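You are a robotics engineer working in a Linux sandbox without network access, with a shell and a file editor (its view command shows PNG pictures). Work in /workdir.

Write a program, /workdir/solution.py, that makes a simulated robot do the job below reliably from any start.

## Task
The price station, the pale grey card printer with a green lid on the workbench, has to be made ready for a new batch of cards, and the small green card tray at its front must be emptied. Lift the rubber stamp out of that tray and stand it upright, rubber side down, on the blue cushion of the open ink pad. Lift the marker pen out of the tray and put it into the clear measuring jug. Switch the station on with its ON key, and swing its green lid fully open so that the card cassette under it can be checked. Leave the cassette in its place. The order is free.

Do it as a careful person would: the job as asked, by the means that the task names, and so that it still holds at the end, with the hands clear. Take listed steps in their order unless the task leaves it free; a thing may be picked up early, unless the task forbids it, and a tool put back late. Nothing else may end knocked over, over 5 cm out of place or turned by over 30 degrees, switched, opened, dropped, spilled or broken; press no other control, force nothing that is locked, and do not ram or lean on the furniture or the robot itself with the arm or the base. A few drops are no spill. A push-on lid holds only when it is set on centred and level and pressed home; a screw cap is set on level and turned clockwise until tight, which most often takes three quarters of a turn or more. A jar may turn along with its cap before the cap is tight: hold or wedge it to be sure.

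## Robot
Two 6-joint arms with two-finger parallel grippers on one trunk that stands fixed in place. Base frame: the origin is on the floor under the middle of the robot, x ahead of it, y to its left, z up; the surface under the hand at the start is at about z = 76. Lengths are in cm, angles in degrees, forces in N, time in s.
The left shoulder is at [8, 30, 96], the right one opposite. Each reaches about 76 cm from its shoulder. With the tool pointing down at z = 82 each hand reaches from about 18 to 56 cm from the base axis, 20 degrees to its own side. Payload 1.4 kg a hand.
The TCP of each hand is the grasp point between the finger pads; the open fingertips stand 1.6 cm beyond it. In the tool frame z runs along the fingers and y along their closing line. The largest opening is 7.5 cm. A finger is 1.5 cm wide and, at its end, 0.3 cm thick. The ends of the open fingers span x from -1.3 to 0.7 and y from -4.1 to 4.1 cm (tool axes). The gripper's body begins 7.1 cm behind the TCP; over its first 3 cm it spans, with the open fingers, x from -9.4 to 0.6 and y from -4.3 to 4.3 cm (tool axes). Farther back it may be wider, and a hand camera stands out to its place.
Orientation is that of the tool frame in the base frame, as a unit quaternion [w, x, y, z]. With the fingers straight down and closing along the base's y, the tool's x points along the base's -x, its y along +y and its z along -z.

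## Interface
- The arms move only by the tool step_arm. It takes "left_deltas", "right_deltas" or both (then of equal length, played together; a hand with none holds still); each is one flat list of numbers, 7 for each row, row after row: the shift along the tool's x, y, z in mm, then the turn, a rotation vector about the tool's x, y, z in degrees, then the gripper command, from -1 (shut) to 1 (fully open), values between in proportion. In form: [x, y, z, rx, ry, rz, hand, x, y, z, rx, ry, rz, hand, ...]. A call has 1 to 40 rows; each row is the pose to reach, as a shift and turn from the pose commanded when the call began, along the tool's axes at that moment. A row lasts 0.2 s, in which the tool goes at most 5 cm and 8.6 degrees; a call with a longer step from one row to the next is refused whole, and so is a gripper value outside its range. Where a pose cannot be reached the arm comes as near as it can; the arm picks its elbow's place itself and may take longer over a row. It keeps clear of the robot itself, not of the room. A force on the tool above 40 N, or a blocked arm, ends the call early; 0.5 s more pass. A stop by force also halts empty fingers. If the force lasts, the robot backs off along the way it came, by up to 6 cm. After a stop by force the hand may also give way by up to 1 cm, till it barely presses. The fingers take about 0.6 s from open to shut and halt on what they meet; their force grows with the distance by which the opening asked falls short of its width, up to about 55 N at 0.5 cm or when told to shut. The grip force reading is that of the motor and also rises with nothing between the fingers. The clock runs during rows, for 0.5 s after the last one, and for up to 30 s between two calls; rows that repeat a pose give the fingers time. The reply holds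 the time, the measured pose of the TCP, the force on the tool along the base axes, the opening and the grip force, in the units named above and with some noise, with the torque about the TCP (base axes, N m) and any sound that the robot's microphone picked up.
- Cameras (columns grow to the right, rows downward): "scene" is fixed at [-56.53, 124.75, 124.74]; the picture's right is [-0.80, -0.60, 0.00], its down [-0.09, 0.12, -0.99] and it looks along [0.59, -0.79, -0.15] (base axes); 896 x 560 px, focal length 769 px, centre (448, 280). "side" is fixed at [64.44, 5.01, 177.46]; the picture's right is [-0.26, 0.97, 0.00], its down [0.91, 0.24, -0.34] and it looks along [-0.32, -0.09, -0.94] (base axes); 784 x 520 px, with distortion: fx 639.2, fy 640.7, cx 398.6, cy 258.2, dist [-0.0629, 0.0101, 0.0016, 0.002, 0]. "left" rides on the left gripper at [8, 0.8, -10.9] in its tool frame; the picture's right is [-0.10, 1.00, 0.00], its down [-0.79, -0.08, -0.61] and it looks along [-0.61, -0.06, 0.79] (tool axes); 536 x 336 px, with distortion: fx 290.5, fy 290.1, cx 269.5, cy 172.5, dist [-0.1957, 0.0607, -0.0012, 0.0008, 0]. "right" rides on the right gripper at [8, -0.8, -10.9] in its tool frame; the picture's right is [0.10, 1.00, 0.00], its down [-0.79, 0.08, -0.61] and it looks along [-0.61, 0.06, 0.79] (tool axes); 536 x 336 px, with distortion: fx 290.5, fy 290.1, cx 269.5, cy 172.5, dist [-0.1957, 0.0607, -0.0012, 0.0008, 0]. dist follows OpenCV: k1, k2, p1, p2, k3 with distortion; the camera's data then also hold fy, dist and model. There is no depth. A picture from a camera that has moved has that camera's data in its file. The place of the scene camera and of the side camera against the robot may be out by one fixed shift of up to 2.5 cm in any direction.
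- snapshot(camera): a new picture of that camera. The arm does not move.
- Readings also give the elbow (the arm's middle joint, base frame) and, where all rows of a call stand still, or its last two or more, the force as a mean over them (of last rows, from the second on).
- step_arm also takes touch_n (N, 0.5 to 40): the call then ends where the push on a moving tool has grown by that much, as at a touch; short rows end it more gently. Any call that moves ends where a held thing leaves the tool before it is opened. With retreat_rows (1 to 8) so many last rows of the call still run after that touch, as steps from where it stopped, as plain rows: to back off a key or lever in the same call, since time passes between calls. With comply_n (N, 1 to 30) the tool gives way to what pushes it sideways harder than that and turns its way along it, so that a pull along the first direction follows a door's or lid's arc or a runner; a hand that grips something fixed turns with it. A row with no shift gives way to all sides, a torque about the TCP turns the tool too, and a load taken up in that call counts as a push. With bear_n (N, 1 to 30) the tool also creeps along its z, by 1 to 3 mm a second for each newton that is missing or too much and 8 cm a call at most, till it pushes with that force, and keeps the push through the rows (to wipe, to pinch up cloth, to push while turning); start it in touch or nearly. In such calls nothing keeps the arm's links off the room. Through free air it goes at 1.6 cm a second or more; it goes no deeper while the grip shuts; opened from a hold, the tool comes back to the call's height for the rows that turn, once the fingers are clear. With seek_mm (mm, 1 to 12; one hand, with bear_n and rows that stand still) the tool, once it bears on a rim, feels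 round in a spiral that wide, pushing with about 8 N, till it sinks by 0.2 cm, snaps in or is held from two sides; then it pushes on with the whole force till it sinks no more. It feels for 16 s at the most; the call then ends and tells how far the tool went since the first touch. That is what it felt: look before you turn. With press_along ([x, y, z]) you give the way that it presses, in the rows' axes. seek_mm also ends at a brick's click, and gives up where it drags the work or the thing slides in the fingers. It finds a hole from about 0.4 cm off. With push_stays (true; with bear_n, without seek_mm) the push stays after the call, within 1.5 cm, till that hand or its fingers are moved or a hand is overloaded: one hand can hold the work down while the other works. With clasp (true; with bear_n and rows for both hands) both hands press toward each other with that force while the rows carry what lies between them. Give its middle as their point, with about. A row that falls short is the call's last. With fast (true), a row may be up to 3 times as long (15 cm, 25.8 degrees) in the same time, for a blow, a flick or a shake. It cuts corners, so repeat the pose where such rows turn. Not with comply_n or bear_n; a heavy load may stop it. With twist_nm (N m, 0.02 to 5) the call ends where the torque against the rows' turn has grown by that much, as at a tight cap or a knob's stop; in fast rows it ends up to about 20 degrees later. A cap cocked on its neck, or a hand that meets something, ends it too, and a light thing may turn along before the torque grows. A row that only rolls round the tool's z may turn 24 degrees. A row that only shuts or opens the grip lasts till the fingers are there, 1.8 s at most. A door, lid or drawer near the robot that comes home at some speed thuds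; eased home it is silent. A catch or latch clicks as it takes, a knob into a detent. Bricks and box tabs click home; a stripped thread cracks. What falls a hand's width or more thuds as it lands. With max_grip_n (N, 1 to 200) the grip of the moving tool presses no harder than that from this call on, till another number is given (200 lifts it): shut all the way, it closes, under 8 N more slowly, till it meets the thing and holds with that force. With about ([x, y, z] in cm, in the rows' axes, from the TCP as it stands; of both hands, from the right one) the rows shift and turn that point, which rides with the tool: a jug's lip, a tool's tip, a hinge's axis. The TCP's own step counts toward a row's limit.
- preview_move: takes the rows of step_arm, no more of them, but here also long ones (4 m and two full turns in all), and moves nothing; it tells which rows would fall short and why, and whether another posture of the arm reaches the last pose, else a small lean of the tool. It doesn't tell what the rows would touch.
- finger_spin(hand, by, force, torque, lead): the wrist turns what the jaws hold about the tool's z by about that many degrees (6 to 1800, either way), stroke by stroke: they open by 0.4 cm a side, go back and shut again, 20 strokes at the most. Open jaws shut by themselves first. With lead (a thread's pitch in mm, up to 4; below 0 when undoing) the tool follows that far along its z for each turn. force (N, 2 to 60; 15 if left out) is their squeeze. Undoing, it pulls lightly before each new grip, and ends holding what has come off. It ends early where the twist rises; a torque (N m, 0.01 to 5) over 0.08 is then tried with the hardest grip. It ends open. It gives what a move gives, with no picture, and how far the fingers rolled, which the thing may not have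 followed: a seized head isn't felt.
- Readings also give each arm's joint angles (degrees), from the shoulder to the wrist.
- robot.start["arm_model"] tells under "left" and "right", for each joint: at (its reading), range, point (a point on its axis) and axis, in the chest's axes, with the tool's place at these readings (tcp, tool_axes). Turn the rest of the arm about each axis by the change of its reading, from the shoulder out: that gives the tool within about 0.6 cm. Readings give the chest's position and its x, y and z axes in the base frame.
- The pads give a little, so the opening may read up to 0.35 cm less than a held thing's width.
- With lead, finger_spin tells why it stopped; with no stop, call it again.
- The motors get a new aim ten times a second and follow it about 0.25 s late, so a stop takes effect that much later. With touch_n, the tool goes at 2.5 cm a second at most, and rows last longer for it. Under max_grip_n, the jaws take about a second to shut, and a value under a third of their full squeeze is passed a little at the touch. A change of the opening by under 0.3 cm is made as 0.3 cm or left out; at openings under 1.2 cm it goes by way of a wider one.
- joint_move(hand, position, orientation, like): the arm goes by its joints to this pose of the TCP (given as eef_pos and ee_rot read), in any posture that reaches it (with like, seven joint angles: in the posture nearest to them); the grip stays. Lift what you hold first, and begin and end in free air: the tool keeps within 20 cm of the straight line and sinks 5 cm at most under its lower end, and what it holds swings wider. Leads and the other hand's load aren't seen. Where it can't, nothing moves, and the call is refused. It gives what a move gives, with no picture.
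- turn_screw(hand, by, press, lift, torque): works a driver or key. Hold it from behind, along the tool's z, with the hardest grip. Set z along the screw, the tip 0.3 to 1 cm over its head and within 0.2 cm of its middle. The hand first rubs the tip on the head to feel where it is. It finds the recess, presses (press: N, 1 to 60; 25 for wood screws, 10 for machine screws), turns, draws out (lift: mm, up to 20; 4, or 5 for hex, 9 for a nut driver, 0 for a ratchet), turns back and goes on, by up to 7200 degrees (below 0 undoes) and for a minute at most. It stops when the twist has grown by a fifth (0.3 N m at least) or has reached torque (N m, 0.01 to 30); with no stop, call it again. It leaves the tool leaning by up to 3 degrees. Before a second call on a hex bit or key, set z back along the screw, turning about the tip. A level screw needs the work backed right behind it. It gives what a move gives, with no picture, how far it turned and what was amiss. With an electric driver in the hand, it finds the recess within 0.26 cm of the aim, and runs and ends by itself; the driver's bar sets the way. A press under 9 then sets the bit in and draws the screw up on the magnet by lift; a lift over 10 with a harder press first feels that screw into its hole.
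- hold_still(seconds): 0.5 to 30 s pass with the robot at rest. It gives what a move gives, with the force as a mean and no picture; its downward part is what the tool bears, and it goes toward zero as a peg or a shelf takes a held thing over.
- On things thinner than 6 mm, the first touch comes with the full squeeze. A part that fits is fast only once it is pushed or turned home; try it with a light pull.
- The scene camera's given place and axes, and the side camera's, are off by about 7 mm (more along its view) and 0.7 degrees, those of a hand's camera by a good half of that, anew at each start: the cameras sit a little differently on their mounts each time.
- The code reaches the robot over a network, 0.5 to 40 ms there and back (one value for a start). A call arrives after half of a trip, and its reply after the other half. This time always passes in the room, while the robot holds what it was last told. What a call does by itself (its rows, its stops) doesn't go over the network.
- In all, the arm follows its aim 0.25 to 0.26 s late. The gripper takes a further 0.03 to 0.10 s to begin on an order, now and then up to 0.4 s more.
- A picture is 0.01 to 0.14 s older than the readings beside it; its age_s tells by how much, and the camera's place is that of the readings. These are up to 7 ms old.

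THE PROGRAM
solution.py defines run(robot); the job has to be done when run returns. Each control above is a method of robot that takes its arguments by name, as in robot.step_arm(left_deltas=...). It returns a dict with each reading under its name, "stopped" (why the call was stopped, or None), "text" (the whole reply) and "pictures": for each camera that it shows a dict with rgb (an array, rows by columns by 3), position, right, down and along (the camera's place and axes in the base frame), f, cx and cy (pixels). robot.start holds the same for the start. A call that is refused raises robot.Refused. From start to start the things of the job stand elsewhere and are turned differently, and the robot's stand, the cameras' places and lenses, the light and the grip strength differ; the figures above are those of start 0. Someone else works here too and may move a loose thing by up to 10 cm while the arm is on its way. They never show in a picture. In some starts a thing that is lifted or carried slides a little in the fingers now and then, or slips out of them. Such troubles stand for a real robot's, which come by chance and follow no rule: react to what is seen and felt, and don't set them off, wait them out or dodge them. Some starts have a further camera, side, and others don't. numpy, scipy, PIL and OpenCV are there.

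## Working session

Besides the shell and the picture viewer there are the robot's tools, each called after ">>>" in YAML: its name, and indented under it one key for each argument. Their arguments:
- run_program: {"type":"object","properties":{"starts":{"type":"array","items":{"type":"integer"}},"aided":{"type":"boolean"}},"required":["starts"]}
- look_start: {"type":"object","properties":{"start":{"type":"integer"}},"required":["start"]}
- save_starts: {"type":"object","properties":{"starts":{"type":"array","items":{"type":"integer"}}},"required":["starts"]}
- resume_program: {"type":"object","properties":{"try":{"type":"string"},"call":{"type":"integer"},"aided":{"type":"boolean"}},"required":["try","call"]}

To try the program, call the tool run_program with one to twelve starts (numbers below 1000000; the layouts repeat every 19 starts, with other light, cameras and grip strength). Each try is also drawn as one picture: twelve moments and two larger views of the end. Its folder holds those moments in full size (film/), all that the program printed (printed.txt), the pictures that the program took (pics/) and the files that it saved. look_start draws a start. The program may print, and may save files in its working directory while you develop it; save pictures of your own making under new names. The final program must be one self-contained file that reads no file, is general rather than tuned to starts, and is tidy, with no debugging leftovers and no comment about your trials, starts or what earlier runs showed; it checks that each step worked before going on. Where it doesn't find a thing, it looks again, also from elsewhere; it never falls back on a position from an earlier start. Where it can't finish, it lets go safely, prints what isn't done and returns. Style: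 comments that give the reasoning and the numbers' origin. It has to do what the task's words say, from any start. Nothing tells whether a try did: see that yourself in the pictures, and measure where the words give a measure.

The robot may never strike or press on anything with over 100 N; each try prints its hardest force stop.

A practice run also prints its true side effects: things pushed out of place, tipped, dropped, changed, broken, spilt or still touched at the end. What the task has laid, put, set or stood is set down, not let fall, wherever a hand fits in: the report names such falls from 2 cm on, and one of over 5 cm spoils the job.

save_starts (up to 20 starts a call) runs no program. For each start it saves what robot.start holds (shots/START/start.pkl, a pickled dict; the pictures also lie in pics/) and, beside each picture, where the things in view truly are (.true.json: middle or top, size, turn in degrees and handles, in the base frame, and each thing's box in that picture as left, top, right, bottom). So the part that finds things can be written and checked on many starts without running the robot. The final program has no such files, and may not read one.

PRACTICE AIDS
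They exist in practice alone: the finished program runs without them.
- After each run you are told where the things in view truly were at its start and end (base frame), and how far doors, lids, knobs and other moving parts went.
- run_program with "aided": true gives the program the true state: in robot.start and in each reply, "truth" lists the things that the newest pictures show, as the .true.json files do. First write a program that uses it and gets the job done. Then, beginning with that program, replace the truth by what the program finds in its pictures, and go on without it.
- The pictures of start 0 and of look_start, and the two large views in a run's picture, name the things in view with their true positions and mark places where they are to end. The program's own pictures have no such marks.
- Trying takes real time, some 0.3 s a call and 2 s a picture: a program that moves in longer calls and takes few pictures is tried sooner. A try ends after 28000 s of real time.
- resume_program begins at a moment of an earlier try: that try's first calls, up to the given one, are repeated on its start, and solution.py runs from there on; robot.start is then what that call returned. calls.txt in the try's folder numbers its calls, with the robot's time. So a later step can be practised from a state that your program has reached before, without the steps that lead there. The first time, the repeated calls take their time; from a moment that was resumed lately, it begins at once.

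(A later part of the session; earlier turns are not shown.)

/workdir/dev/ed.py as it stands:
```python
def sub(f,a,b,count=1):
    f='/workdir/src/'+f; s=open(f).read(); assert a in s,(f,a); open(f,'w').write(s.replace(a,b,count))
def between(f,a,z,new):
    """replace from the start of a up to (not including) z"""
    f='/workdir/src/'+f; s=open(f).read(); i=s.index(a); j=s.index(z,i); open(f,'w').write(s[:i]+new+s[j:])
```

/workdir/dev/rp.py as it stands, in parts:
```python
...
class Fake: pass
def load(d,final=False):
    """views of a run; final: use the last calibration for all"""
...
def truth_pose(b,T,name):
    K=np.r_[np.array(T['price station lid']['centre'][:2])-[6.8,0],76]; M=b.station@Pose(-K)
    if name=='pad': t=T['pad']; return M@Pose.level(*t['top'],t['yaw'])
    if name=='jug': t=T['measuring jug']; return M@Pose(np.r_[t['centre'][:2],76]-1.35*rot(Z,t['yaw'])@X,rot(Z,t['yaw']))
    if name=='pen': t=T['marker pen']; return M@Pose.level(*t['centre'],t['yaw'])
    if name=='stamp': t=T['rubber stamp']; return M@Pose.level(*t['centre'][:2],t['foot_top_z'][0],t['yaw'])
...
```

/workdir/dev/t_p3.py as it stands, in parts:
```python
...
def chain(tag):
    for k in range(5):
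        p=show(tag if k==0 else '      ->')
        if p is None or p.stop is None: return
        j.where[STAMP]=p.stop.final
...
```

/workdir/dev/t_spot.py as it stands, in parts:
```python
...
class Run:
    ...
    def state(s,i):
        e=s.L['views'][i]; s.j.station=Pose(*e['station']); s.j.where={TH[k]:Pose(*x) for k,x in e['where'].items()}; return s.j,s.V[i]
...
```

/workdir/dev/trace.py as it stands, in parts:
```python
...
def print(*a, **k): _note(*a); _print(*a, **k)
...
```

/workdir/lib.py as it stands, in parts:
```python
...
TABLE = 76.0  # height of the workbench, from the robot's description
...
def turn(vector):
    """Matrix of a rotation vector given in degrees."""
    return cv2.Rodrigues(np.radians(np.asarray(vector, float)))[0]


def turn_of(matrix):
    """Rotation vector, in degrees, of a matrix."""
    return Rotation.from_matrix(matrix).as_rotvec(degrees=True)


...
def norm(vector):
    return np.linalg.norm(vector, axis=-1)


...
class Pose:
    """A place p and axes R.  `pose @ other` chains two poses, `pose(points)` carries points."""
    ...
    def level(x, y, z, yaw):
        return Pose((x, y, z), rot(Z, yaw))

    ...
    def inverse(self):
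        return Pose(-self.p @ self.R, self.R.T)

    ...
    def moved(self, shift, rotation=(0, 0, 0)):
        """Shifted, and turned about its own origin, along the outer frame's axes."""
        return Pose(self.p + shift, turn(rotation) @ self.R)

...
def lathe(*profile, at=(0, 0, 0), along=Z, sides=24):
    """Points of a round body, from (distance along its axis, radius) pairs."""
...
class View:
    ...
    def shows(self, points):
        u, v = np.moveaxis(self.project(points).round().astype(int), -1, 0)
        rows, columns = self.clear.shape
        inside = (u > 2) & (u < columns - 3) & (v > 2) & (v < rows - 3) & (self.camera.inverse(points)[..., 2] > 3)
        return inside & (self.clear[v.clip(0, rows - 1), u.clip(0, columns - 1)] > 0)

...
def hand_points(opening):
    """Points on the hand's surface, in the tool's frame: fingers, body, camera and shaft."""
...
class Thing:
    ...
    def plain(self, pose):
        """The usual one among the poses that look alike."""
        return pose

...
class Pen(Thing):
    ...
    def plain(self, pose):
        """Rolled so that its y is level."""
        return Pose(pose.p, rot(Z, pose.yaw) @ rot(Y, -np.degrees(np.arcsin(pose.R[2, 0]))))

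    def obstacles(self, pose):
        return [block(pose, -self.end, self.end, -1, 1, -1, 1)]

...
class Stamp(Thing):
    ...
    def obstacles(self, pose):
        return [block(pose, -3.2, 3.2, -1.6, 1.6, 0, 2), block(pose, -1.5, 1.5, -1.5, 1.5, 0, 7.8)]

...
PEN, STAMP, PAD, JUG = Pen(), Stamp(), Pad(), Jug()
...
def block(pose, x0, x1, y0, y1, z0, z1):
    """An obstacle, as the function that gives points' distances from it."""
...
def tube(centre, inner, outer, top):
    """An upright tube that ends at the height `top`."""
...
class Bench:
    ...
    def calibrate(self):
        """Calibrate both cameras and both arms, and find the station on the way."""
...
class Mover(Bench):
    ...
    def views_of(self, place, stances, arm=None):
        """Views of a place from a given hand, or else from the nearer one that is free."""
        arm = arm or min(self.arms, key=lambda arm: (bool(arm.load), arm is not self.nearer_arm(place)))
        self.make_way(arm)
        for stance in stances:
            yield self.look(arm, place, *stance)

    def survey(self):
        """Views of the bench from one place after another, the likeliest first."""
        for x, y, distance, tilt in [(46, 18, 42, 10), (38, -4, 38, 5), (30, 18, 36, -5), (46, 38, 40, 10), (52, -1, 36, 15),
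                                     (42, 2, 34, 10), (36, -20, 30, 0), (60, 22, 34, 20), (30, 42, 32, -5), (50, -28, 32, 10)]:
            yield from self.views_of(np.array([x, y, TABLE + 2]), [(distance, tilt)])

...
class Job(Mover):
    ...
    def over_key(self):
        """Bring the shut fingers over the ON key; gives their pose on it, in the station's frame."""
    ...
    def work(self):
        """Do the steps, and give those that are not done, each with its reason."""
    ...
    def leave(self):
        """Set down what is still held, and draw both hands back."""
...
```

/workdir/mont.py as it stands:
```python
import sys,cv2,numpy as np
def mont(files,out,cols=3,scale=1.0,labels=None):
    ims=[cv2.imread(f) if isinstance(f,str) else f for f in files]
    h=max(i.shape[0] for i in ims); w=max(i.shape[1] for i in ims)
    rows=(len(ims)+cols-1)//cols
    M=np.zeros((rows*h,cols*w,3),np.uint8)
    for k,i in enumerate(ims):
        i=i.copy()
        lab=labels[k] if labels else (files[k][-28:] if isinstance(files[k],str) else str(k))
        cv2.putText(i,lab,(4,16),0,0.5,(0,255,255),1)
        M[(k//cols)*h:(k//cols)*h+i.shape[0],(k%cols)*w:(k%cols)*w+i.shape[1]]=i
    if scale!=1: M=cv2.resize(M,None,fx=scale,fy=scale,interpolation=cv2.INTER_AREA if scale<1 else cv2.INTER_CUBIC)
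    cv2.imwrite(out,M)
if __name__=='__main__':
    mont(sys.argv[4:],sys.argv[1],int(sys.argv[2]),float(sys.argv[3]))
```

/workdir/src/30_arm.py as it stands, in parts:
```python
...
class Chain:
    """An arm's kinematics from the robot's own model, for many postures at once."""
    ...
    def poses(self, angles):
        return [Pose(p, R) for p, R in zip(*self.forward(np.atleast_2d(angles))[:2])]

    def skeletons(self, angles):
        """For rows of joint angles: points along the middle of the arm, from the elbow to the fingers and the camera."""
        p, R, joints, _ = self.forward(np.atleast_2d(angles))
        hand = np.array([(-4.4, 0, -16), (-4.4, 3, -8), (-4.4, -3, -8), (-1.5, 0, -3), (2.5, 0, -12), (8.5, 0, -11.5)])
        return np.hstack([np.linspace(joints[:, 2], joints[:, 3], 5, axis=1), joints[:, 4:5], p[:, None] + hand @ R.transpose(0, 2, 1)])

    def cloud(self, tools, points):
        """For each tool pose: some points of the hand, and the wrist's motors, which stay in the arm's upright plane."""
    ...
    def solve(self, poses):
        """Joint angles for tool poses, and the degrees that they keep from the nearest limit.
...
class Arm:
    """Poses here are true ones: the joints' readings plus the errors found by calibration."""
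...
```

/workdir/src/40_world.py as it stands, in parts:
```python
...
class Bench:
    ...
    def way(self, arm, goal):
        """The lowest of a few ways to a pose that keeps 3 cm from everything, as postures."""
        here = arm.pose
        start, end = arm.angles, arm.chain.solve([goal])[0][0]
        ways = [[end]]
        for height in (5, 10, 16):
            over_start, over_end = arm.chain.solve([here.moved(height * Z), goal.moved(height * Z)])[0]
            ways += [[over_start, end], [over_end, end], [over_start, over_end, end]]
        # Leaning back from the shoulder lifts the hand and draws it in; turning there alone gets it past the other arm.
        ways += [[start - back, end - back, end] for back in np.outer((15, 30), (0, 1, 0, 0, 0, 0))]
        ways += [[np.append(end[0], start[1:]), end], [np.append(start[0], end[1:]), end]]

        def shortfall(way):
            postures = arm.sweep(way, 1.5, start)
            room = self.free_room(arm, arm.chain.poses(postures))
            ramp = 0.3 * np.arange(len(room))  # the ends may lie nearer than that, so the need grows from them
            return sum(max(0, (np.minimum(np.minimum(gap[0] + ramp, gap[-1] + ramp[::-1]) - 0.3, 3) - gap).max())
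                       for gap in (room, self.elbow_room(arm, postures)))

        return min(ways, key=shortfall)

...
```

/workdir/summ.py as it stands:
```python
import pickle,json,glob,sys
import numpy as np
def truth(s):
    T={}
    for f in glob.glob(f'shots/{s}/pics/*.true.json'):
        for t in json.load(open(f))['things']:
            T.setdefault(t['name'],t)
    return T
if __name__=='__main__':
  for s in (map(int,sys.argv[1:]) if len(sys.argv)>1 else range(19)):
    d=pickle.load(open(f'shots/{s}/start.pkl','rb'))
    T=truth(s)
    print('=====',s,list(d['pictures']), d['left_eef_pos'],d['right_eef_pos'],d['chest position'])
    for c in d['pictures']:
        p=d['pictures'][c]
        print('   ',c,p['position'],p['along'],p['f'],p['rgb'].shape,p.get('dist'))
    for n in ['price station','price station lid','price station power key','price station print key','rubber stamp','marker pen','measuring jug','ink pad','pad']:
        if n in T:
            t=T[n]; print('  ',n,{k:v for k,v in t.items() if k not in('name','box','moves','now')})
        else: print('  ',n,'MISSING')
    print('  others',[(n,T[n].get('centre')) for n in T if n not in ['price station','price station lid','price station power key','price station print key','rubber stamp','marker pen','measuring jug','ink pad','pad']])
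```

```bash
cd /workdir/dev; cat > dry.py <<'E'
# kinematic dry run of the whole job with true poses; monitors clearances
from rp import *
from summ import truth
import os; os.chdir('/workdir')
class Sim:
    class Refused(Exception): pass
    def __init__(s,n,seed):
        s.start=pickle.load(open(f'/workdir/shots/{n}/start.pkl','rb')); s.state=dict(s.start,stopped=None,text=''); s.ch={h:Chain(s.start,h) for h in('left','right')}; s.calls=0
        T=truth(n); b=Fake(); s.S=b.station=Pose(np.r_[np.array(T['price station lid']['centre'][:2])-[6.8,0],76])
        s.true={t:truth_pose(b,T,k) for k,t in dict(pen=PEN,stamp=STAMP,pad=PAD,jug=JUG).items()}
        c=T['ink pad']; s.case=s.true[PAD].inverse@Pose.level(*c['centre'],c['yaw']); s.low={}; s.phase=''; s.held={}; s.short=0
        if seed:
            g=np.random.default_rng(seed*100+n)
            for t in (JUG,PAD):
                for _ in range(200):
                    d=np.r_[g.uniform(-8,8,2),0]; old=s.true[t]; s.true[t]=new=old.moved(d,(0,0,g.uniform(-180,180)))
                    jug,case=s.true[JUG],s.true[PAD]@s.case; cp=case(np.array(list(itertools.product((-5.6,0,5.6),(-7.2,0,7.2),(0,)))))
                    jp=jug(np.vstack([lathe((1,6.3)),[(10,0,1)]])); st=block(s.S,-10,18,-9.5,9.5,-9,30)
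                    if norm(d)<10 and st(jp).min()>0.5 and st(cp).min()>0.5 and norm((cp[:,None]-jp)[...,:2]).min()>3 and cp[:,0].min()>s.S.p[0]-38 and jug.p[0]<66: break
                    s.true[t]=old
    def watch(s,h,P,q):
        w=s.state[h+'_gripper_width']; pts=hand_points(w)
        if h in s.held: t,g=s.held[h]; s.true[t]=P@g.inverse; pts=np.vstack([pts,g.inverse(t.corners)]) if 'lower' not in s.phase and 'take' not in s.phase else pts
        c=s.ch[h].cloud([P],pts)[0]; fore=s.ch[h].skeletons(q)[0][:5]; J=s.true[JUG]; S=s.S
        obs=dict(jug=tube(J.p,5.2,6.3,90.5),handle=block(J,5.5,10,-1,1,2,13.5),case=block(s.true[PAD]@s.case,-5.6,5.6,-7.2,7.2,-2,.8))
        if s.phase not in('raise_lid','press_key'): obs.update(body=block(S,-2.4,18,-9.2,9.2,0,12.8),disp=block(S,12,18,-9.2,9.2,0,18.6))
        for t in (PEN,STAMP):
            if t.name not in s.phase and not(h in s.held and s.held[h][0] is t): obs.update({t.name[-3:]+str(i):o for i,o in enumerate(t.obstacles(s.true[t]))})
        for k,o in obs.items():
            d=min(o(c).min(),o(fore).min()-3)
            if d<s.low.get(k,(2,))[0]: s.low[k]=(d,s.phase+h[0])
    def step_arm(s,**kw):
        s.calls+=1; h='left' if 'left_deltas' in kw else 'right'
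        rows=np.array(kw[h+'_deltas']).reshape(-1,7); assert len(rows)<=40
        d=np.diff(np.vstack([np.zeros(7),rows]),axis=0); assert norm(d[:,:3]).max()<50,d
        Rs=[np.eye(3)]+[turn(r) for r in rows[:,3:6]]; assert max(norm(turn_of(a.T@b)) for a,b in zip(Rs,Rs[1:]))<8.6
        p0=Pose(s.state[h+'_eef_pos'],Rotation.from_quat(np.roll(s.state[h+'_ee_rot'],-1)).as_matrix()); Ps=[p0@Pose(r[:3]/10,turn(r[3:6])) for r in rows]
        Q,m=s.ch[h].solve(Ps); s.short+=(m<-10.5).any()
        for P,q in zip(Ps,Q): s.watch(h,P,q)
        p=s.ch[h].poses(Q[-1])[0]; w=(rows[-1,6]+1)*3.75
        if w<1 and h not in s.held and 'take' in s.phase: t=PEN if 'pen' in s.phase else STAMP; s.held[h]=(t,s.true[t].inverse@p)
        if w>4: s.held.pop(h,None)
        if h in s.held: w=s.held[h][0].width
        s.state=dict(s.state); s.state.update({h+'_eef_pos':p.p,h+'_ee_rot':np.roll(Rotation.from_matrix(p.R).as_quat(),1),h+'_joint angles':np.insert(Q[-1],2,0),h+'_gripper_width':w})
        return s.state
    def hold_still(s,seconds): return s.state
    def snapshot(s,camera):
        P=Pose(s.state[camera+'_eef_pos'],Rotation.from_quat(np.roll(s.state[camera+'_ee_rot'],-1)).as_matrix()); P0=Pose(s.start[camera+'_eef_pos'],Rotation.from_quat(np.roll(s.start[camera+'_ee_rot'],-1)).as_matrix()); M=P@P0.inverse
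        p=s.start['pictures'][camera]; return dict(pictures={camera:{**p,'position':M(p['position']),**{k:M.R@p[k] for k in('right','down','along')}}})
class Dry(Job):
    def sight_station(j,arm,view): return j.sim.S
    def adjust(j,s): j.station=j.sim.S
    def note_station(j,v): pass
    def check_load(j,a): pass
    def spot(j,t,v):
        ok=v.shows(j.sim.true[t](t.points)).mean()>.55 and norm(j.sim.true[t].p-v.camera.p)<2*t.distance
        if ok: j.where[t]=t.plain(j.sim.true[t]) if t is not JUG else Pose(j.sim.true[t].p)
        j.looks+=1; return ok
    def switched_on(j): j.over_key(); return j.presses>0
    def lid_is_open(j): next(j.views_of(j.station((5,0,15)),[(30,25,0)])); return j.lid_angle>0
    def clutter(j):
        K=j.station.p; list(itertools.islice(j.survey(),1,3))
        ob=[block(j.sim.true[PAD]@j.sim.case,-5.5,5.5,-7.2,7.2,-9,99),block(Pose(K),-99,-34,-99,99,-9,99),block(Pose(K),-99,99,-99,-16,-9,99),block(Pose(K),-9,3,50,60,-9,99)]
        return lambda P:np.hypot(np.min([o(P) for o in ob],0).clip(0),(P[...,2]-TABLE-3).clip(0))
    def plan(j,t,g):
        p=Job.plan(j,t,g); j.log.append(f'{t.name[-3:]}{p.arm.hand[0]}{p.worth:.2f}'+(f'>{p.stop.final.p[0]:.0f},{p.stop.final.p[1]:.0f}' if p.stop else '')); return p
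    def lower(j,arm,goal):
        if goal.cost>.12: j.log.append(f'c{goal.cost:.2f}')
        Job.lower(j,arm,goal)
def phased(name):
    f=getattr(Dry,name)
    def g(j,*a):
        old=j.sim.phase; j.sim.phase=name+(a[0].name if name=='take' else a[0].load.thing.name if name=='lower' else '')
        try: return f(j,*a)
        finally: j.sim.phase=old
    setattr(Dry,name,g)
for n in('take','lower','raise_lid','press_key'): phased(n)
_t=Dry.travel
def trav(j,arm,goal):
    old=j.sim.phase; j.sim.phase='go'
    try: _t(j,arm,goal)
    finally: j.sim.phase=old
Dry.travel=trav
Arm.calibrate_camera=lambda a,p:None
def one(a):
    n,seed=a; t=time.process_time(); r=Sim(n,seed); j=Dry(r); j.sim=r; j.log=[]; j.looks=0
    lib.print=lambda *a: j.log.append(a[0][15:])
    J,P=r.true[JUG].p,r.true[PAD].p; und=j.work(); j.leave()
    return f"{n}/{seed} J{J[0]:.0f},{J[1]:.0f} P{P[0]:.0f},{P[1]:.0f} {' '.join(j.log[:14])} L{j.looks} {'SHORT%d'%r.short if r.short else ''} {und or ''} | "+' '.join(f'{k} {d:.1f} {ph[:7]}{ph[-1]}' for k,(d,ph) in r.low.items() if d<(0.3 if k=='case' else 1.5))+f' {time.process_time()-t:.0f}s'
if __name__=='__main__':
    from multiprocessing import Pool
    jobs=[(n,int(s)) for s in sys.argv[1].split(',') for n in (map(int,sys.argv[2:]) if sys.argv[2:] else range(19))]
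    with Pool(2) as p:
        for l in p.imap(one,jobs): print(l,flush=True)
E
export OMP_NUM_THREADS=1 OPENBLAS_NUM_THREADS=1; timeout 560 python3 dry.py 0
```

```text
0/0 J53,15 P30,5 penl0.68>40,-3 penl0.72 ampr0.98 L26   | body 0.5 goll jug 1.2 lowermal 16s
1/0 J53,32 P32,13 penr0.69>40,-3 penl0.72 the marker pen is not under the hand. penl0.72 the marker pen is not under the hand. penl0.72 the marker pen is not under the hand. penl0.72 the marker pen is not under the hand. penl0.72 the marker pen is not under the hand. penl0.72 the marker pen is not under the hand. penl0.72 L81  {'put the pen into the jug': Unfinished('8 tries did not bring it about')} | body 0.3 gorr 33s
2/0 J49,26 P30,22 penr0.69>40,-9 penl0.72 the marker pen is not under the hand. penl0.72 the marker pen is not under the hand. penl0.72 the marker pen is not under the hand. penl0.72 the marker pen is not under the hand. penl0.72 the marker pen is not under the hand. penl0.72 the marker pen is not under the hand. penl0.72 L73  {'put the pen into the jug': Unfinished('8 tries did not bring it about')} | body 0.4 gorr 35s
3/0 J41,23 P31,-4 penl0.63>40,-6 c0.33 penl0.72 ampr0.98 L26   | jug 1.1 ll body 0.2 goll 13s
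4/0 J52,30 P31,34 penl0.69>40,-3 penl0.72 ampl0.95 L27   | body -0.4 goll jug 1.2 lowermal 14s
5/0 J57,13 P31,13 penr0.68>49,-6 penl0.72 ampr0.98 L26   | body 0.3 gorr jug 1.2 lowermal 14s
6/0 J49,8 P34,-6 penr0.64>31,12 penl0.72 the marker pen is not under the hand. penl0.72 the marker pen is not under the hand. penl0.72 the marker pen is not under the hand. penl0.72 the marker pen is not under the hand. penl0.72 the marker pen is not under the hand. penl0.72 the marker pen is not under the hand. penl0.72 L81  {'put the pen into the jug': Unfinished('8 tries did not bring it about')} | body -0.8 gorr 33s
7/0 J50,30 P33,23 penr0.69>40,-9 penl0.72 the marker pen is not under the hand. penl0.72 the marker pen is not under the hand. penl0.72 the marker pen is not under the hand. penl0.72 the marker pen is not under the hand. penl0.72 the marker pen is not under the hand. penl0.72 the marker pen is not under the hand. penl0.72 L74  {'put the pen into the jug': Unfinished('8 tries did not bring it about')} | body 0.4 gorr 37s
8/0 J64,22 P32,20 penr0.69>46,-6 penl0.72 the marker pen is not under the hand. penl0.72 the marker pen is not under the hand. penl0.72 the marker pen is not under the hand. penl0.72 the marker pen is not under the hand. penl0.72 the marker pen is not under the hand. penl0.72 the marker pen is not under the hand. penl0.72 L83  {'put the pen into the jug': Unfinished('8 tries did not bring it about')} | body 0.3 gorr 39s
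9/0 J51,12 P30,25 penr0.68>43,-6 penl0.72 ampr0.59 L28   | body 0.2 gorr jug 1.2 lowermal 18s
10/0 J53,20 P37,20 penr0.69>40,-12 penl0.72 the marker pen is not under the hand. penl0.72 the marker pen is not under the hand. penl0.72 the marker pen is not under the hand. penl0.72 the marker pen is not under the hand. penl0.72 the marker pen is not under the hand. penl0.72 the marker pen is not under the hand. penl0.72 L81  {'put the pen into the jug': Unfinished('8 tries did not bring it about')} | body 0.4 gorr 39s
11/0 J52,6 P29,6 penr0.68>40,-6 penl0.72 ampr0.98 L28   | body 0.7 gorr handle 1.4 gorr jug 1.2 lowermal 20s
12/0 J54,14 P30,-1 penr0.66>37,12 penl0.72 the marker pen is not under the hand. penl0.72 the marker pen is not under the hand. penl0.72 the marker pen is not under the hand. penl0.72 the marker pen is not under the hand. penl0.72 the marker pen is not under the hand. penl0.72 the marker pen is not under the hand. penl0.72 L82  {'put the pen into the jug': Unfinished('8 tries did not bring it about')} | body 1.0 gorr 35s
13/0 J54,15 P38,40 penr0.68>49,-6 penl0.72 ampr0.95>43,-9 ampl0.99 L32   | body 0.3 gorr jug 1.2 lowermal 23s
14/0 J54,22 P29,31 penr0.69>40,-12 penl0.72 the marker pen is not under the hand. penl0.72 the marker pen is not under the hand. penl0.72 the marker pen is not under the hand. penl0.72 the marker pen is not under the hand. penl0.72 the marker pen is not under the hand. penl0.72 the marker pen is not under the hand. penl0.72 L89  {'put the pen into the jug': Unfinished('8 tries did not bring it about')} | body 0.4 gorr 48s
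15/0 J53,14 P32,15 penl0.68>40,-3 penl0.72 ampr0.98 L29   | body 0.5 goll jug 1.2 lowermal 18s
16/0 J56,23 P35,23 penr0.69>40,-9 penl0.72 the marker pen is not under the hand. penl0.72 the marker pen is not under the hand. penl0.72 the marker pen is not under the hand. penl0.72 the marker pen is not under the hand. penl0.72 the marker pen is not under the hand. penl0.72 the marker pen is not under the hand. penl0.72 L83  {'put the pen into the jug': Unfinished('8 tries did not bring it about')} | body 0.2 gorr 36s
17/0 J45,14 P27,13 penr0.69>40,-3 penr0.72 ampr0.98 L25   | body -1.3 gorr amp1 1.2 gorr jug 1.2 lowermar 14s
18/0 J52,5 P22,20 penr0.69>34,-12 penr0.72 ampr0.98 L27   | body 0.2 gorr jug 1.2 lowermar 14s
```

```bash
cd /workdir/dev; python3 - <<'E'
s=open('dry.py').read()
s=s.replace(".mean()>.55",".mean()>(.3 if t is PEN else .5)")
s=s.replace("s.low[k]=(d,s.phase+h[0])","s.low[k]=(d,s.phase[:7]+h[0]+'@%.0f,%.0f,%.0f#%d'%(*S.inverse(P.p),o(c).argmin() if o(c).min()<=d else -1))")
s=s.replace("{ph[:7]}{ph[-1]}","{ph}").replace("j.log[:14]","j.log[:8]").replace("0.3 if k=='case' else 1.5","0.3 if k=='case' else 1.1")
s=s.replace("j.sim.phase='go'","j.sim.phase='go' if old not in('raise_lid',) else 'golid'")
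open('dry.py','w').write(s)
E
export OMP_NUM_THREADS=1 OPENBLAS_NUM_THREADS=1; timeout 560 python3 dry.py 0
```

```text
0/0 J53,15 P30,5 penl0.68>40,-3 penl0.72 ampr0.98 L25   | body 0.5 gol@-13,3,9#89 11s
1/0 J53,32 P32,13 penr0.69>40,-3 penl0.72 ampr0.98 L25   | body 0.3 gor@-12,3,9#89 11s
2/0 J49,26 P30,22 penr0.69>40,-9 penl0.72 ampr0.89 L26   | body 0.4 gor@-12,3,9#89 11s
3/0 J41,23 P31,-4 penl0.63>40,-6 c0.33 penl0.72 ampr0.98 L26   | jug 1.1 l@-15,42,14#19 body 0.2 gol@-12,3,11#93 9s
4/0 J52,30 P31,34 penl0.69>40,-3 penl0.72 ampl0.95 L27   | body -0.4 gol@-12,3,14#93 11s
5/0 J57,13 P31,13 penr0.68>49,-6 penl0.72 ampr0.98 L25   | body 0.3 gor@-12,5,8#89 10s
6/0 J49,8 P34,-6 penr0.64>31,12 penl0.72 ampr0.98 L25   | body -0.8 gor@-11,4,12#87 10s
7/0 J50,30 P33,23 penr0.69>40,-9 penl0.72 ampr0.95 L27   | body 0.4 gor@-12,3,9#89 11s
8/0 J64,22 P32,20 penr0.69>46,-6 penl0.72 ampr0.95 L26   | body 0.3 gor@-12,3,9#89 10s
9/0 J51,12 P30,25 penr0.68>43,-6 penl0.72 ampr0.59 L27   | body 0.2 gor@-6,-3,18#87 11s
10/0 J53,20 P37,20 penr0.69>40,-12 penl0.72 ampr0.91 L25   | body 0.4 gor@-12,3,9#89 10s
11/0 J52,6 P29,6 penr0.68>40,-6 penl0.72 ampr0.98 L27   | body 0.7 gor@-13,5,9#87 12s
12/0 J54,14 P30,-1 penr0.66>37,12 penl0.72 ampr0.98 L26   | body 1.0 gor@-13,5,9#88 10s
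13/0 J54,15 P38,40 penr0.68>49,-6 penl0.72 ampr0.95>43,-9 ampl0.99 L30   | body 0.3 gor@-12,5,8#89 15s
14/0 J54,22 P29,31 penr0.69>40,-12 penl0.72 ampl0.35 L33   | body 0.4 gor@-12,3,9#89 18s
15/0 J53,14 P32,15 penl0.68>40,-3 penl0.72 ampr0.98 L27   | body 0.5 gol@-13,3,9#89 15s
16/0 J56,23 P35,23 penr0.69>40,-9 penl0.72 ampr0.89 L27   | body 0.2 gor@-6,-2,18#87 15s
17/0 J45,14 P27,13 penr0.69>40,-3 penr0.72 ampr0.98 L25   | body -1.3 gor@-11,1,9#93 15s
18/0 J52,5 P22,20 penr0.69>34,-12 penr0.72 ampr0.98 L27   | body 0.2 gor@-6,-2,18#87 19s
```

```bash
cd /workdir/dev; cat > e1.py <<'E'
from ed import *
sub('40_world.py', '''        for height in (5, 10, 16):
            over_start, over_end = arm.chain.solve([here.moved(height * Z), goal.moved(height * Z)])[0]
''', '''        for lift in (5 * Z, 3 * Z - 5 * X, 10 * Z, 10 * Z - 5 * X, 16 * Z):  # straight up, or also back from the station
            over_start, over_end = arm.chain.solve([here.moved(lift), goal.moved(lift)])[0]
''')
E
python3 e1.py; cd ..; ./build.sh dev/log.py dev/trace.py; cd dev; sed -i 's/if d<s.low.get(k,(2,))\[0\]/if d<s.low.get(k,(2,))[0] and not(k=="body" and h in s.held and d>0)/' dry.py; export OMP_NUM_THREADS=1 OPENBLAS_NUM_THREADS=1; timeout 575 python3 dry.py 0,1,2 | cut -c1-260
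```

```text
0/0 J53,15 P30,5 penl0.68>40,-3 penl0.72 ampr0.98 L25   |  18s
1/0 J53,32 P32,13 penr0.69>40,-3 penl0.72 ampr0.98 L25   |  17s
2/0 J49,26 P30,22 penr0.69>40,-9 penl0.72 ampr0.89 L26   |  17s
3/0 J41,23 P31,-4 penl0.63>40,-6 c0.33 penl0.72 ampr0.98 L26   | jug 1.1 l@-15,42,14#19 16s
4/0 J52,30 P31,34 penl0.69>40,-3 penl0.72 ampl0.95 L27   |  18s
5/0 J57,13 P31,13 penr0.68>49,-6 penl0.72 ampr0.98 L25   |  17s
6/0 J49,8 P34,-6 penr0.64>31,12 penl0.72 ampr0.98 L25   |  18s
7/0 J50,30 P33,23 penr0.69>40,-9 penl0.72 ampr0.95 L27   |  18s
8/0 J64,22 P32,20 penr0.69>46,-6 penl0.72 ampr0.95 L26   |  17s
9/0 J51,12 P30,25 penr0.68>43,-6 penl0.72 ampr0.59 L27   | body 1.0 takerubr@-7,-3,12#18 18s
10/0 J53,20 P37,20 penr0.69>40,-12 penl0.72 ampr0.91 L25   |  17s
11/0 J52,6 P29,6 penr0.68>40,-6 penl0.72 ampr0.98 L27   |  21s
12/0 J54,14 P30,-1 penr0.66>37,12 penl0.72 ampr0.98 L26   |  18s
13/0 J54,15 P38,40 penr0.68>49,-6 penl0.72 ampr0.95>43,-9 ampl0.99 L30   |  24s
14/0 J54,22 P29,31 penr0.69>40,-12 penl0.72 ampl0.35 L33   | body 0.7 takerubl@-6,-2,8#0 27s
15/0 J53,14 P32,15 penl0.68>40,-3 penl0.72 ampr0.98 L27   |  20s
16/0 J56,23 P35,23 penr0.69>40,-9 penl0.72 ampr0.89 L27   |  18s
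17/0 J45,14 P27,13 penr0.69>40,-3 penr0.72 ampr0.98 L25   |  18s
18/0 J52,5 P22,20 penr0.69>34,-12 penr0.72 ampr0.98 L27   |  22s
0/1 J59,17 P35,12 penl0.68>40,-3 penl0.72 ampr0.98 L26   |  16s
1/1 J60,30 P34,10 penl0.66>46,18 penl0.69 ampr0.98 L27   |  17s
2/1 J43,28 P27,22 penr0.69>40,-9 penl0.72 ampr0.82 L26   |  16s
3/1 J38,18 P30,-5 penr0.69>40,-9 penr0.72 ampr0.98 L25   |  16s
4/1 J58,33 P25,32 penr0.69>40,-3 penl0.72 ampl0.95 L34   |  21s
5/1 J59,21 P31,11 penr0.69>46,-12 penl0.72 ampr0.98 L26   |  17s
6/1 J48,15 P31,-11 penr0.64>31,12 penl0.72 ampr0.98 L25   |  16s
7/1 J53,30 P32,31 penr0.69>40,-9 penl0.72 ampl0.89 L27   |  18s
8/1 J62,18 P32,26 penr0.69>46,-3 penl0.72 ampr0.89 L28   |  18s
9/1 J52,17 P24,25 penr0.68>43,-6 penl0.72 ampr0.35 L27   | body 0.7 takerubr@-6,-3,8#18 26s
10/1 J60,20 P37,15 penr0.69>40,-12 penl0.72 ampr0.98 L25 SHORT2  |  16s
11/1 J55,11 P34,13 penr0.68>40,-6 penl0.72 ampr0.98 L26   |  20s
12/1 J48,20 P36,-5 penr0.64>31,15 penl0.72 ampr0.98 L25   |  16s
13/1 J47,10 P40,39 penr0.68>43,-12 penr0.72 ampr0.95>43,-9 ampl0.99 L31   |  24s
14/1 J58,16 P32,33 penr0.69>40,-12 penl0.72 ampl0.35 L27   | body 0.7 takerubl@-6,-2,8#0 25s
15/1 J56,16 P37,7 penl0.68>43,-3 c0.25 penl0.72 ampr0.98 L25   |  17s
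16/1 J51,29 P32,23 penr0.69>40,-9 penl0.72 ampr0.95 L27   |  19s
17/1 J42,14 P27,6 penr0.69>40,-3 penr0.72 ampr0.98 L25   | handle 0.8 gor@-15,1,6#87 18s
18/1 J59,12 P25,27 penr0.69>34,-12 penl0.72 L49  {'stand the stamp on the ink pad': Unfinished('the ink pad is nowhere to be seen')} |  27s
0/2 J56,18 P31,3 penr0.64>37,18 penl0.72 ampr0.98 L26   |  17s
1/2 J61,33 P34,16 penr0.69>40,-3 penl0.72 ampr0.98 L26   |  18s
2/2 J46,25 P32,19 penr0.69>40,-9 penl0.72 ampr0.89 L26   |  17s
3/2 J46,20 P33,-5 penr0.64>28,15 penl0.72 ampr0.98 L25   |  16s
4/2 J53,35 P24,31 penr0.69>40,-3 penl0.72 L48  {'stand the stamp on the ink pad': Unfinished('the ink pad is nowhere to be seen')} | amp1 1.0 raise_lr@1,0,13#47 25s
5/2 J64,9 P31,7 penr0.68>43,-15 penl0.61 ampr0.98 L26   |  17s
6/2 J55,6 P31,0 penr0.69>40,-12 penr0.72 ampr0.98 L25   |  20s
7/2 J47,30 P30,15 penr0.69>40,-9 penl0.72 ampr0.98 L25   | jug 0.1 l@-15,42,14#4 handle 0.1 l@-15,42,14#0 17s
8/2 J65,29 P38,27 penr0.69>46,-6 penl0.72 ampl0.59 L27   | body 1.0 takerubl@-7,-2,8#0 17s
9/2 J48,13 P22,19 penr0.69>40,-12 penr0.72 ampr0.95 L26   |  18s
10/2 J57,23 P39,12 penr0.69>40,-12 penl0.72 ampr0.95 L25 SHORT2  |  16s
11/2 J51,4 P31,8 penr0.69>34,-12 penr0.72 ampr0.98 L26   |  20s
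12/2 J55,11 P35,-7 penl0.65>37,15 penl0.72 ampr0.98 L26   |  18s
13/2 J57,19 P37,38 penr0.68>43,-15 penl0.72 ampr0.95>43,-9 ampl0.99 L31   |  25s
14/2 J48,21 P32,36 penr0.69>40,-12 penl0.72 ampr0.96>37,-15 ampl0.99 L31   |  26s
15/2 J60,7 P38,15 penl0.68>40,-3 penl0.72 ampr0.95 L26   |  16s
16/2 J63,27 P36,25 penr0.69>40,-9 penl0.72 ampl0.89 L35   |  16s
17/2 J50,18 P30,10 penl0.69>40,0 penl0.72 ampr0.98 L26   |  13s
18/2 J60,7 P21,26 penr0.68>40,-6 penl0.72 L49  {'stand the stamp on the ink pad': Unfinished('the ink pad is nowhere to be seen')} |  21s
```

```bash
cd /workdir/dev; cat > t_cov.py <<'E'
from dry import *
def cover(n,seed=0,known=True):
    r=Sim(n,seed); j=Dry(r); j.sim=r; j.log=[]; j.looks=0; j.calibrate()
    xs,ys=range(16,70,3),range(-36,56,3); first=np.full((len(xs),len(ys)),-1); cnt=first*0
    disc=lathe((1,4.5),(1,2),sides=8)
    for k,v in enumerate(j.survey()):
        print(k,v.camera.p.round(),end=';')
        for a,x in enumerate(xs):
            for b,y in enumerate(ys):
                p=np.array([x,y,76.])
                if v.shows(disc+p).mean()>.8 and norm(p-v.camera.p)<48:
                    cnt[a,b]+=1
                    if first[a,b]<0: first[a,b]=k
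    print(); print('    '+''.join('%3d'%y for y in ys[::-1]))
    for a,x in list(enumerate(xs))[::-1]: print('%3d '%x+''.join(' %x%s'%(f,"'" if c==1 else ' ') if f>=0 else ' . ' for f,c in zip(first[a,::-1],cnt[a,::-1])))
cover(int(sys.argv[1]))
E
python3 t_cov.py 18
```

```text
0 [ 24.  25. 113.];1 [ 24. -16. 111.];2 [ 15.  27. 109.];3 [ 24.  34. 111.];4 [ 33. -14. 106.];5 [ 27.  14. 106.];6 [ 25. -25. 105.];7 [ 37.  26. 102.];8 [ 20.  38. 108.];9 [ 32. -30. 105.];
     54 51 48 45 42 39 36 33 30 27 24 21 18 15 12  9  6  3  0 -3 -6 -9-12-15-18-21-24-27-30-33-36
 67  .  7' 7' 7' 7' 7' 7' 7' 7' 7' 7' 7' 7' 7' 7' .  .  .  4' .  .  4' 4' 4' 4  4  4  4  9' 9' . 
 64  .  7' 7' 7' 7' 7' 7' 7' 7' 7' 7' 5  5  5  5  5' 4  4  4  7' .  4' 4' 4' 4  4  4  4  9' 9' . 
 61  .  .  7' 7' 7' 7' 7' 7' 7' 7' 5  5  5  5  5  4  4  4  4  4  4  4' 4' 4  4' 4  4  4  9' 9' . 
 58  .  .  7' 7' 7' 7' 7' 7' 7' 7' 5  5  5  5  4  4  4  4  4  4  4  4  4  4  4  4  4  9' 9' 9' . 
 55  .  .  .  7  3  3  3  3  3  5  5  5  5  5  4  4  4  4  4  4  4  4  1  1  1  1  1  9' 9' 9' 6 
 52  .  8' 8' 3  3  3' 0  0  0  0  0  0  0  0  5  4  4  4  1  4  4  4  1  1  1  1  1  1  1  6  6 
 49  3  3  3  3  0  0  0  0  0  0  0  0  0  0  0  0  4  1  1  1  4  1  1  1  1  1  1  1  1  6  6 
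 46  3  3  3  0  0  0  0  0  0  0  0  0  0  0  0  0  0  1  1  1  1  1  1  1  1  1  1  1  6  6  6 
 43  3  3  3  2  0  0  0  0  0  0  0  0  0  0  0  0  0  0  1  1  1  1  1  1  1  1  1  6  6  6  6 
 40  3  3  3  2  2  2  2  0  0  0  0  0  0  0  0  0  0  0  0  1  1  1  1  1  1  1  6' 6' 6' 6' 6'
 37  3' 3  3  2  2  2  2  2  2  2  0  0  0  0  0  0  0  0  0  1  1  1  1  1  5  5  6' 6' 6' 6' 6'
 34  3' 3' 3  8' 2  2  2  2  2  2  2  2  0  0  0  0  0  0  0  0  1  1  1  5  5  5  6' 6' 6' 6' . 
 31  .  8' 8' 8' 8' 2  2  2  2  2  2  2  2  1  0  0  0  0  0  0  1  1  5  5  5  5  6' 6' .  .  . 
 28  8' 8' 8' 8' 8' 8' 8' 2  2  2  2  2' 2' 1  1  1  0  0  0  0  1  5  5  5  5  5' .  .  .  .  . 
 25  8' 8' 8' 8' 8' 8' 8' 8' .  2' 2' 2' 2' 1  1  1  1  1  0  0  2  5  5  5' 5' 5' .  .  .  .  . 
 22  8' 8' 8' 8' 8' .  .  .  .  .  .  2' 2' 1  1  1  1  1  1  2  2  5' 5' 5' 5' 5' .  .  .  .  . 
 19  8' 8' 8' .  .  .  .  .  .  .  .  .  2' 1  1  1  1  1  1  2' 2' 5' 5' 5' 5' 5' .  .  .  .  . 
 16  8' .  .  .  .  .  .  .  .  .  .  .  .  1' 1  1  1  1  2' 2' 2' .  .  .  .  .  .  .  .  .  . 
```

```bash
cd /workdir/dev; cat > e1.py <<'E'
from ed import *
between('50_job.py', "        for x, y, distance, tilt in [(46", "            yield from self.views_of(np.array([x, y", '''        for x, y, distance, tilt in [(46, 18, 42, 10), (38, -4, 38, 5), (30, 18, 36, -5), (46, 38, 40, 10),
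                                     (23, 30, 26, -25), (52, -1, 36, 15), (42, 2, 34, 10), (36, -20, 30, 0),
                                     (60, 22, 34, 20), (30, 42, 32, -5), (50, -28, 32, 10), (24, -28, 26, -25)]:
''')
E
python3 e1.py; cd ..; ./build.sh dev/log.py dev/trace.py; cd dev; python3 t_cov.py 18 | tail -8;  python3 - <<'E'
from dry import *
import dry
o=Sim.step_arm
def st(s,**kw):
    k=s.short; h='left' if 'left_deltas' in kw else 'right'; q0=np.round(s.state[h+'_joint angles']); p0=np.round(s.state[h+'_eef_pos']); r=o(s,**kw)
    if s.short>k:
        import traceback; print(s.phase,h,q0,p0,'->',np.round(r[h+'_joint angles']),np.round(r[h+'_eef_pos']),[f.name for f in traceback.extract_stack()][-9:-1])
    return r
Sim.step_arm=st
print(one((10,1)))
c=Chain(Sim(0,0).start,'left'); print(c.low,c.high)
E
```

```text
 37  3  3  3  2  2  2  2  2  2  2  0  0  0  0  0  0  0  0  0  1  1  1  1  1  6  6  7  7  7' 7' 7'
 34  3  3  3  9' 2  2  2  2  2  2  2  2  0  0  0  0  0  0  0  0  1  1  1  6  6  6  7  7  7  7' . 
 31  4' 4  4  9' 9' 2  2  2  2  2  2  2  2  1  0  0  0  0  0  0  1  1  6  6  6  6  7  7  b' .  . 
 28  4  4  4  4  4  9' 9' 2  2  2  2  2' 2' 1  1  1  0  0  0  0  1  6  6  6  6  6' b' b' b' b' . 
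 25  4  4  4  4  4  4  4  4  4' 2  2  2  2  1  1  1  1  1  0  0  2  6  6  6  6  6  b' b' b' b' b'
 22  9' 4  4  4  4  4' 4' 4' 4' 4' 4' 2  2  1  1  1  1  1  1  2  2  6  6  6  6  6  b' b' b' b' b'
 19  9' 4  4  4' 4' 4' 4' 4' 4' 4' 4' 4' 2  1  1  1  1  1  1  2  2  6  6  6  6  6  b' b' b' b' b'
 16  9' .  .  .  .  .  .  .  4' 4' 4' 4' 4' 1  1  1  1  1  2' 2  2  b' b' b' b' b' b' .  .  .  . 
go left [10. 36.  0. 53. 75. 90. -0.] [49. 22. 99.] -> [31. 76.  0. 33. 75. 57. 85.] [43. -8. 82.] ['achieve', '<lambda>', 'carry', 'g', 'take', 'trav', 'travel', 'follow']
go left [31. 76.  0. 33. 75. 57. 85.] [43. -8. 82.] -> [ 12.  30.   0.  60.  39. 100.   8.] [ 61.  20. 107.] ['work', 'achieve', '<lambda>', 'carry', 'put', 'trav', 'travel', 'follow']
10/1 J60,20 P37,15 penr0.69>40,-12 penl0.72 ampr0.98 L25 SHORT2  |  16s
[-148.  -88.    2.  -88.    2. -118.] [173. 118. 175.  88. 178. 118.]
```

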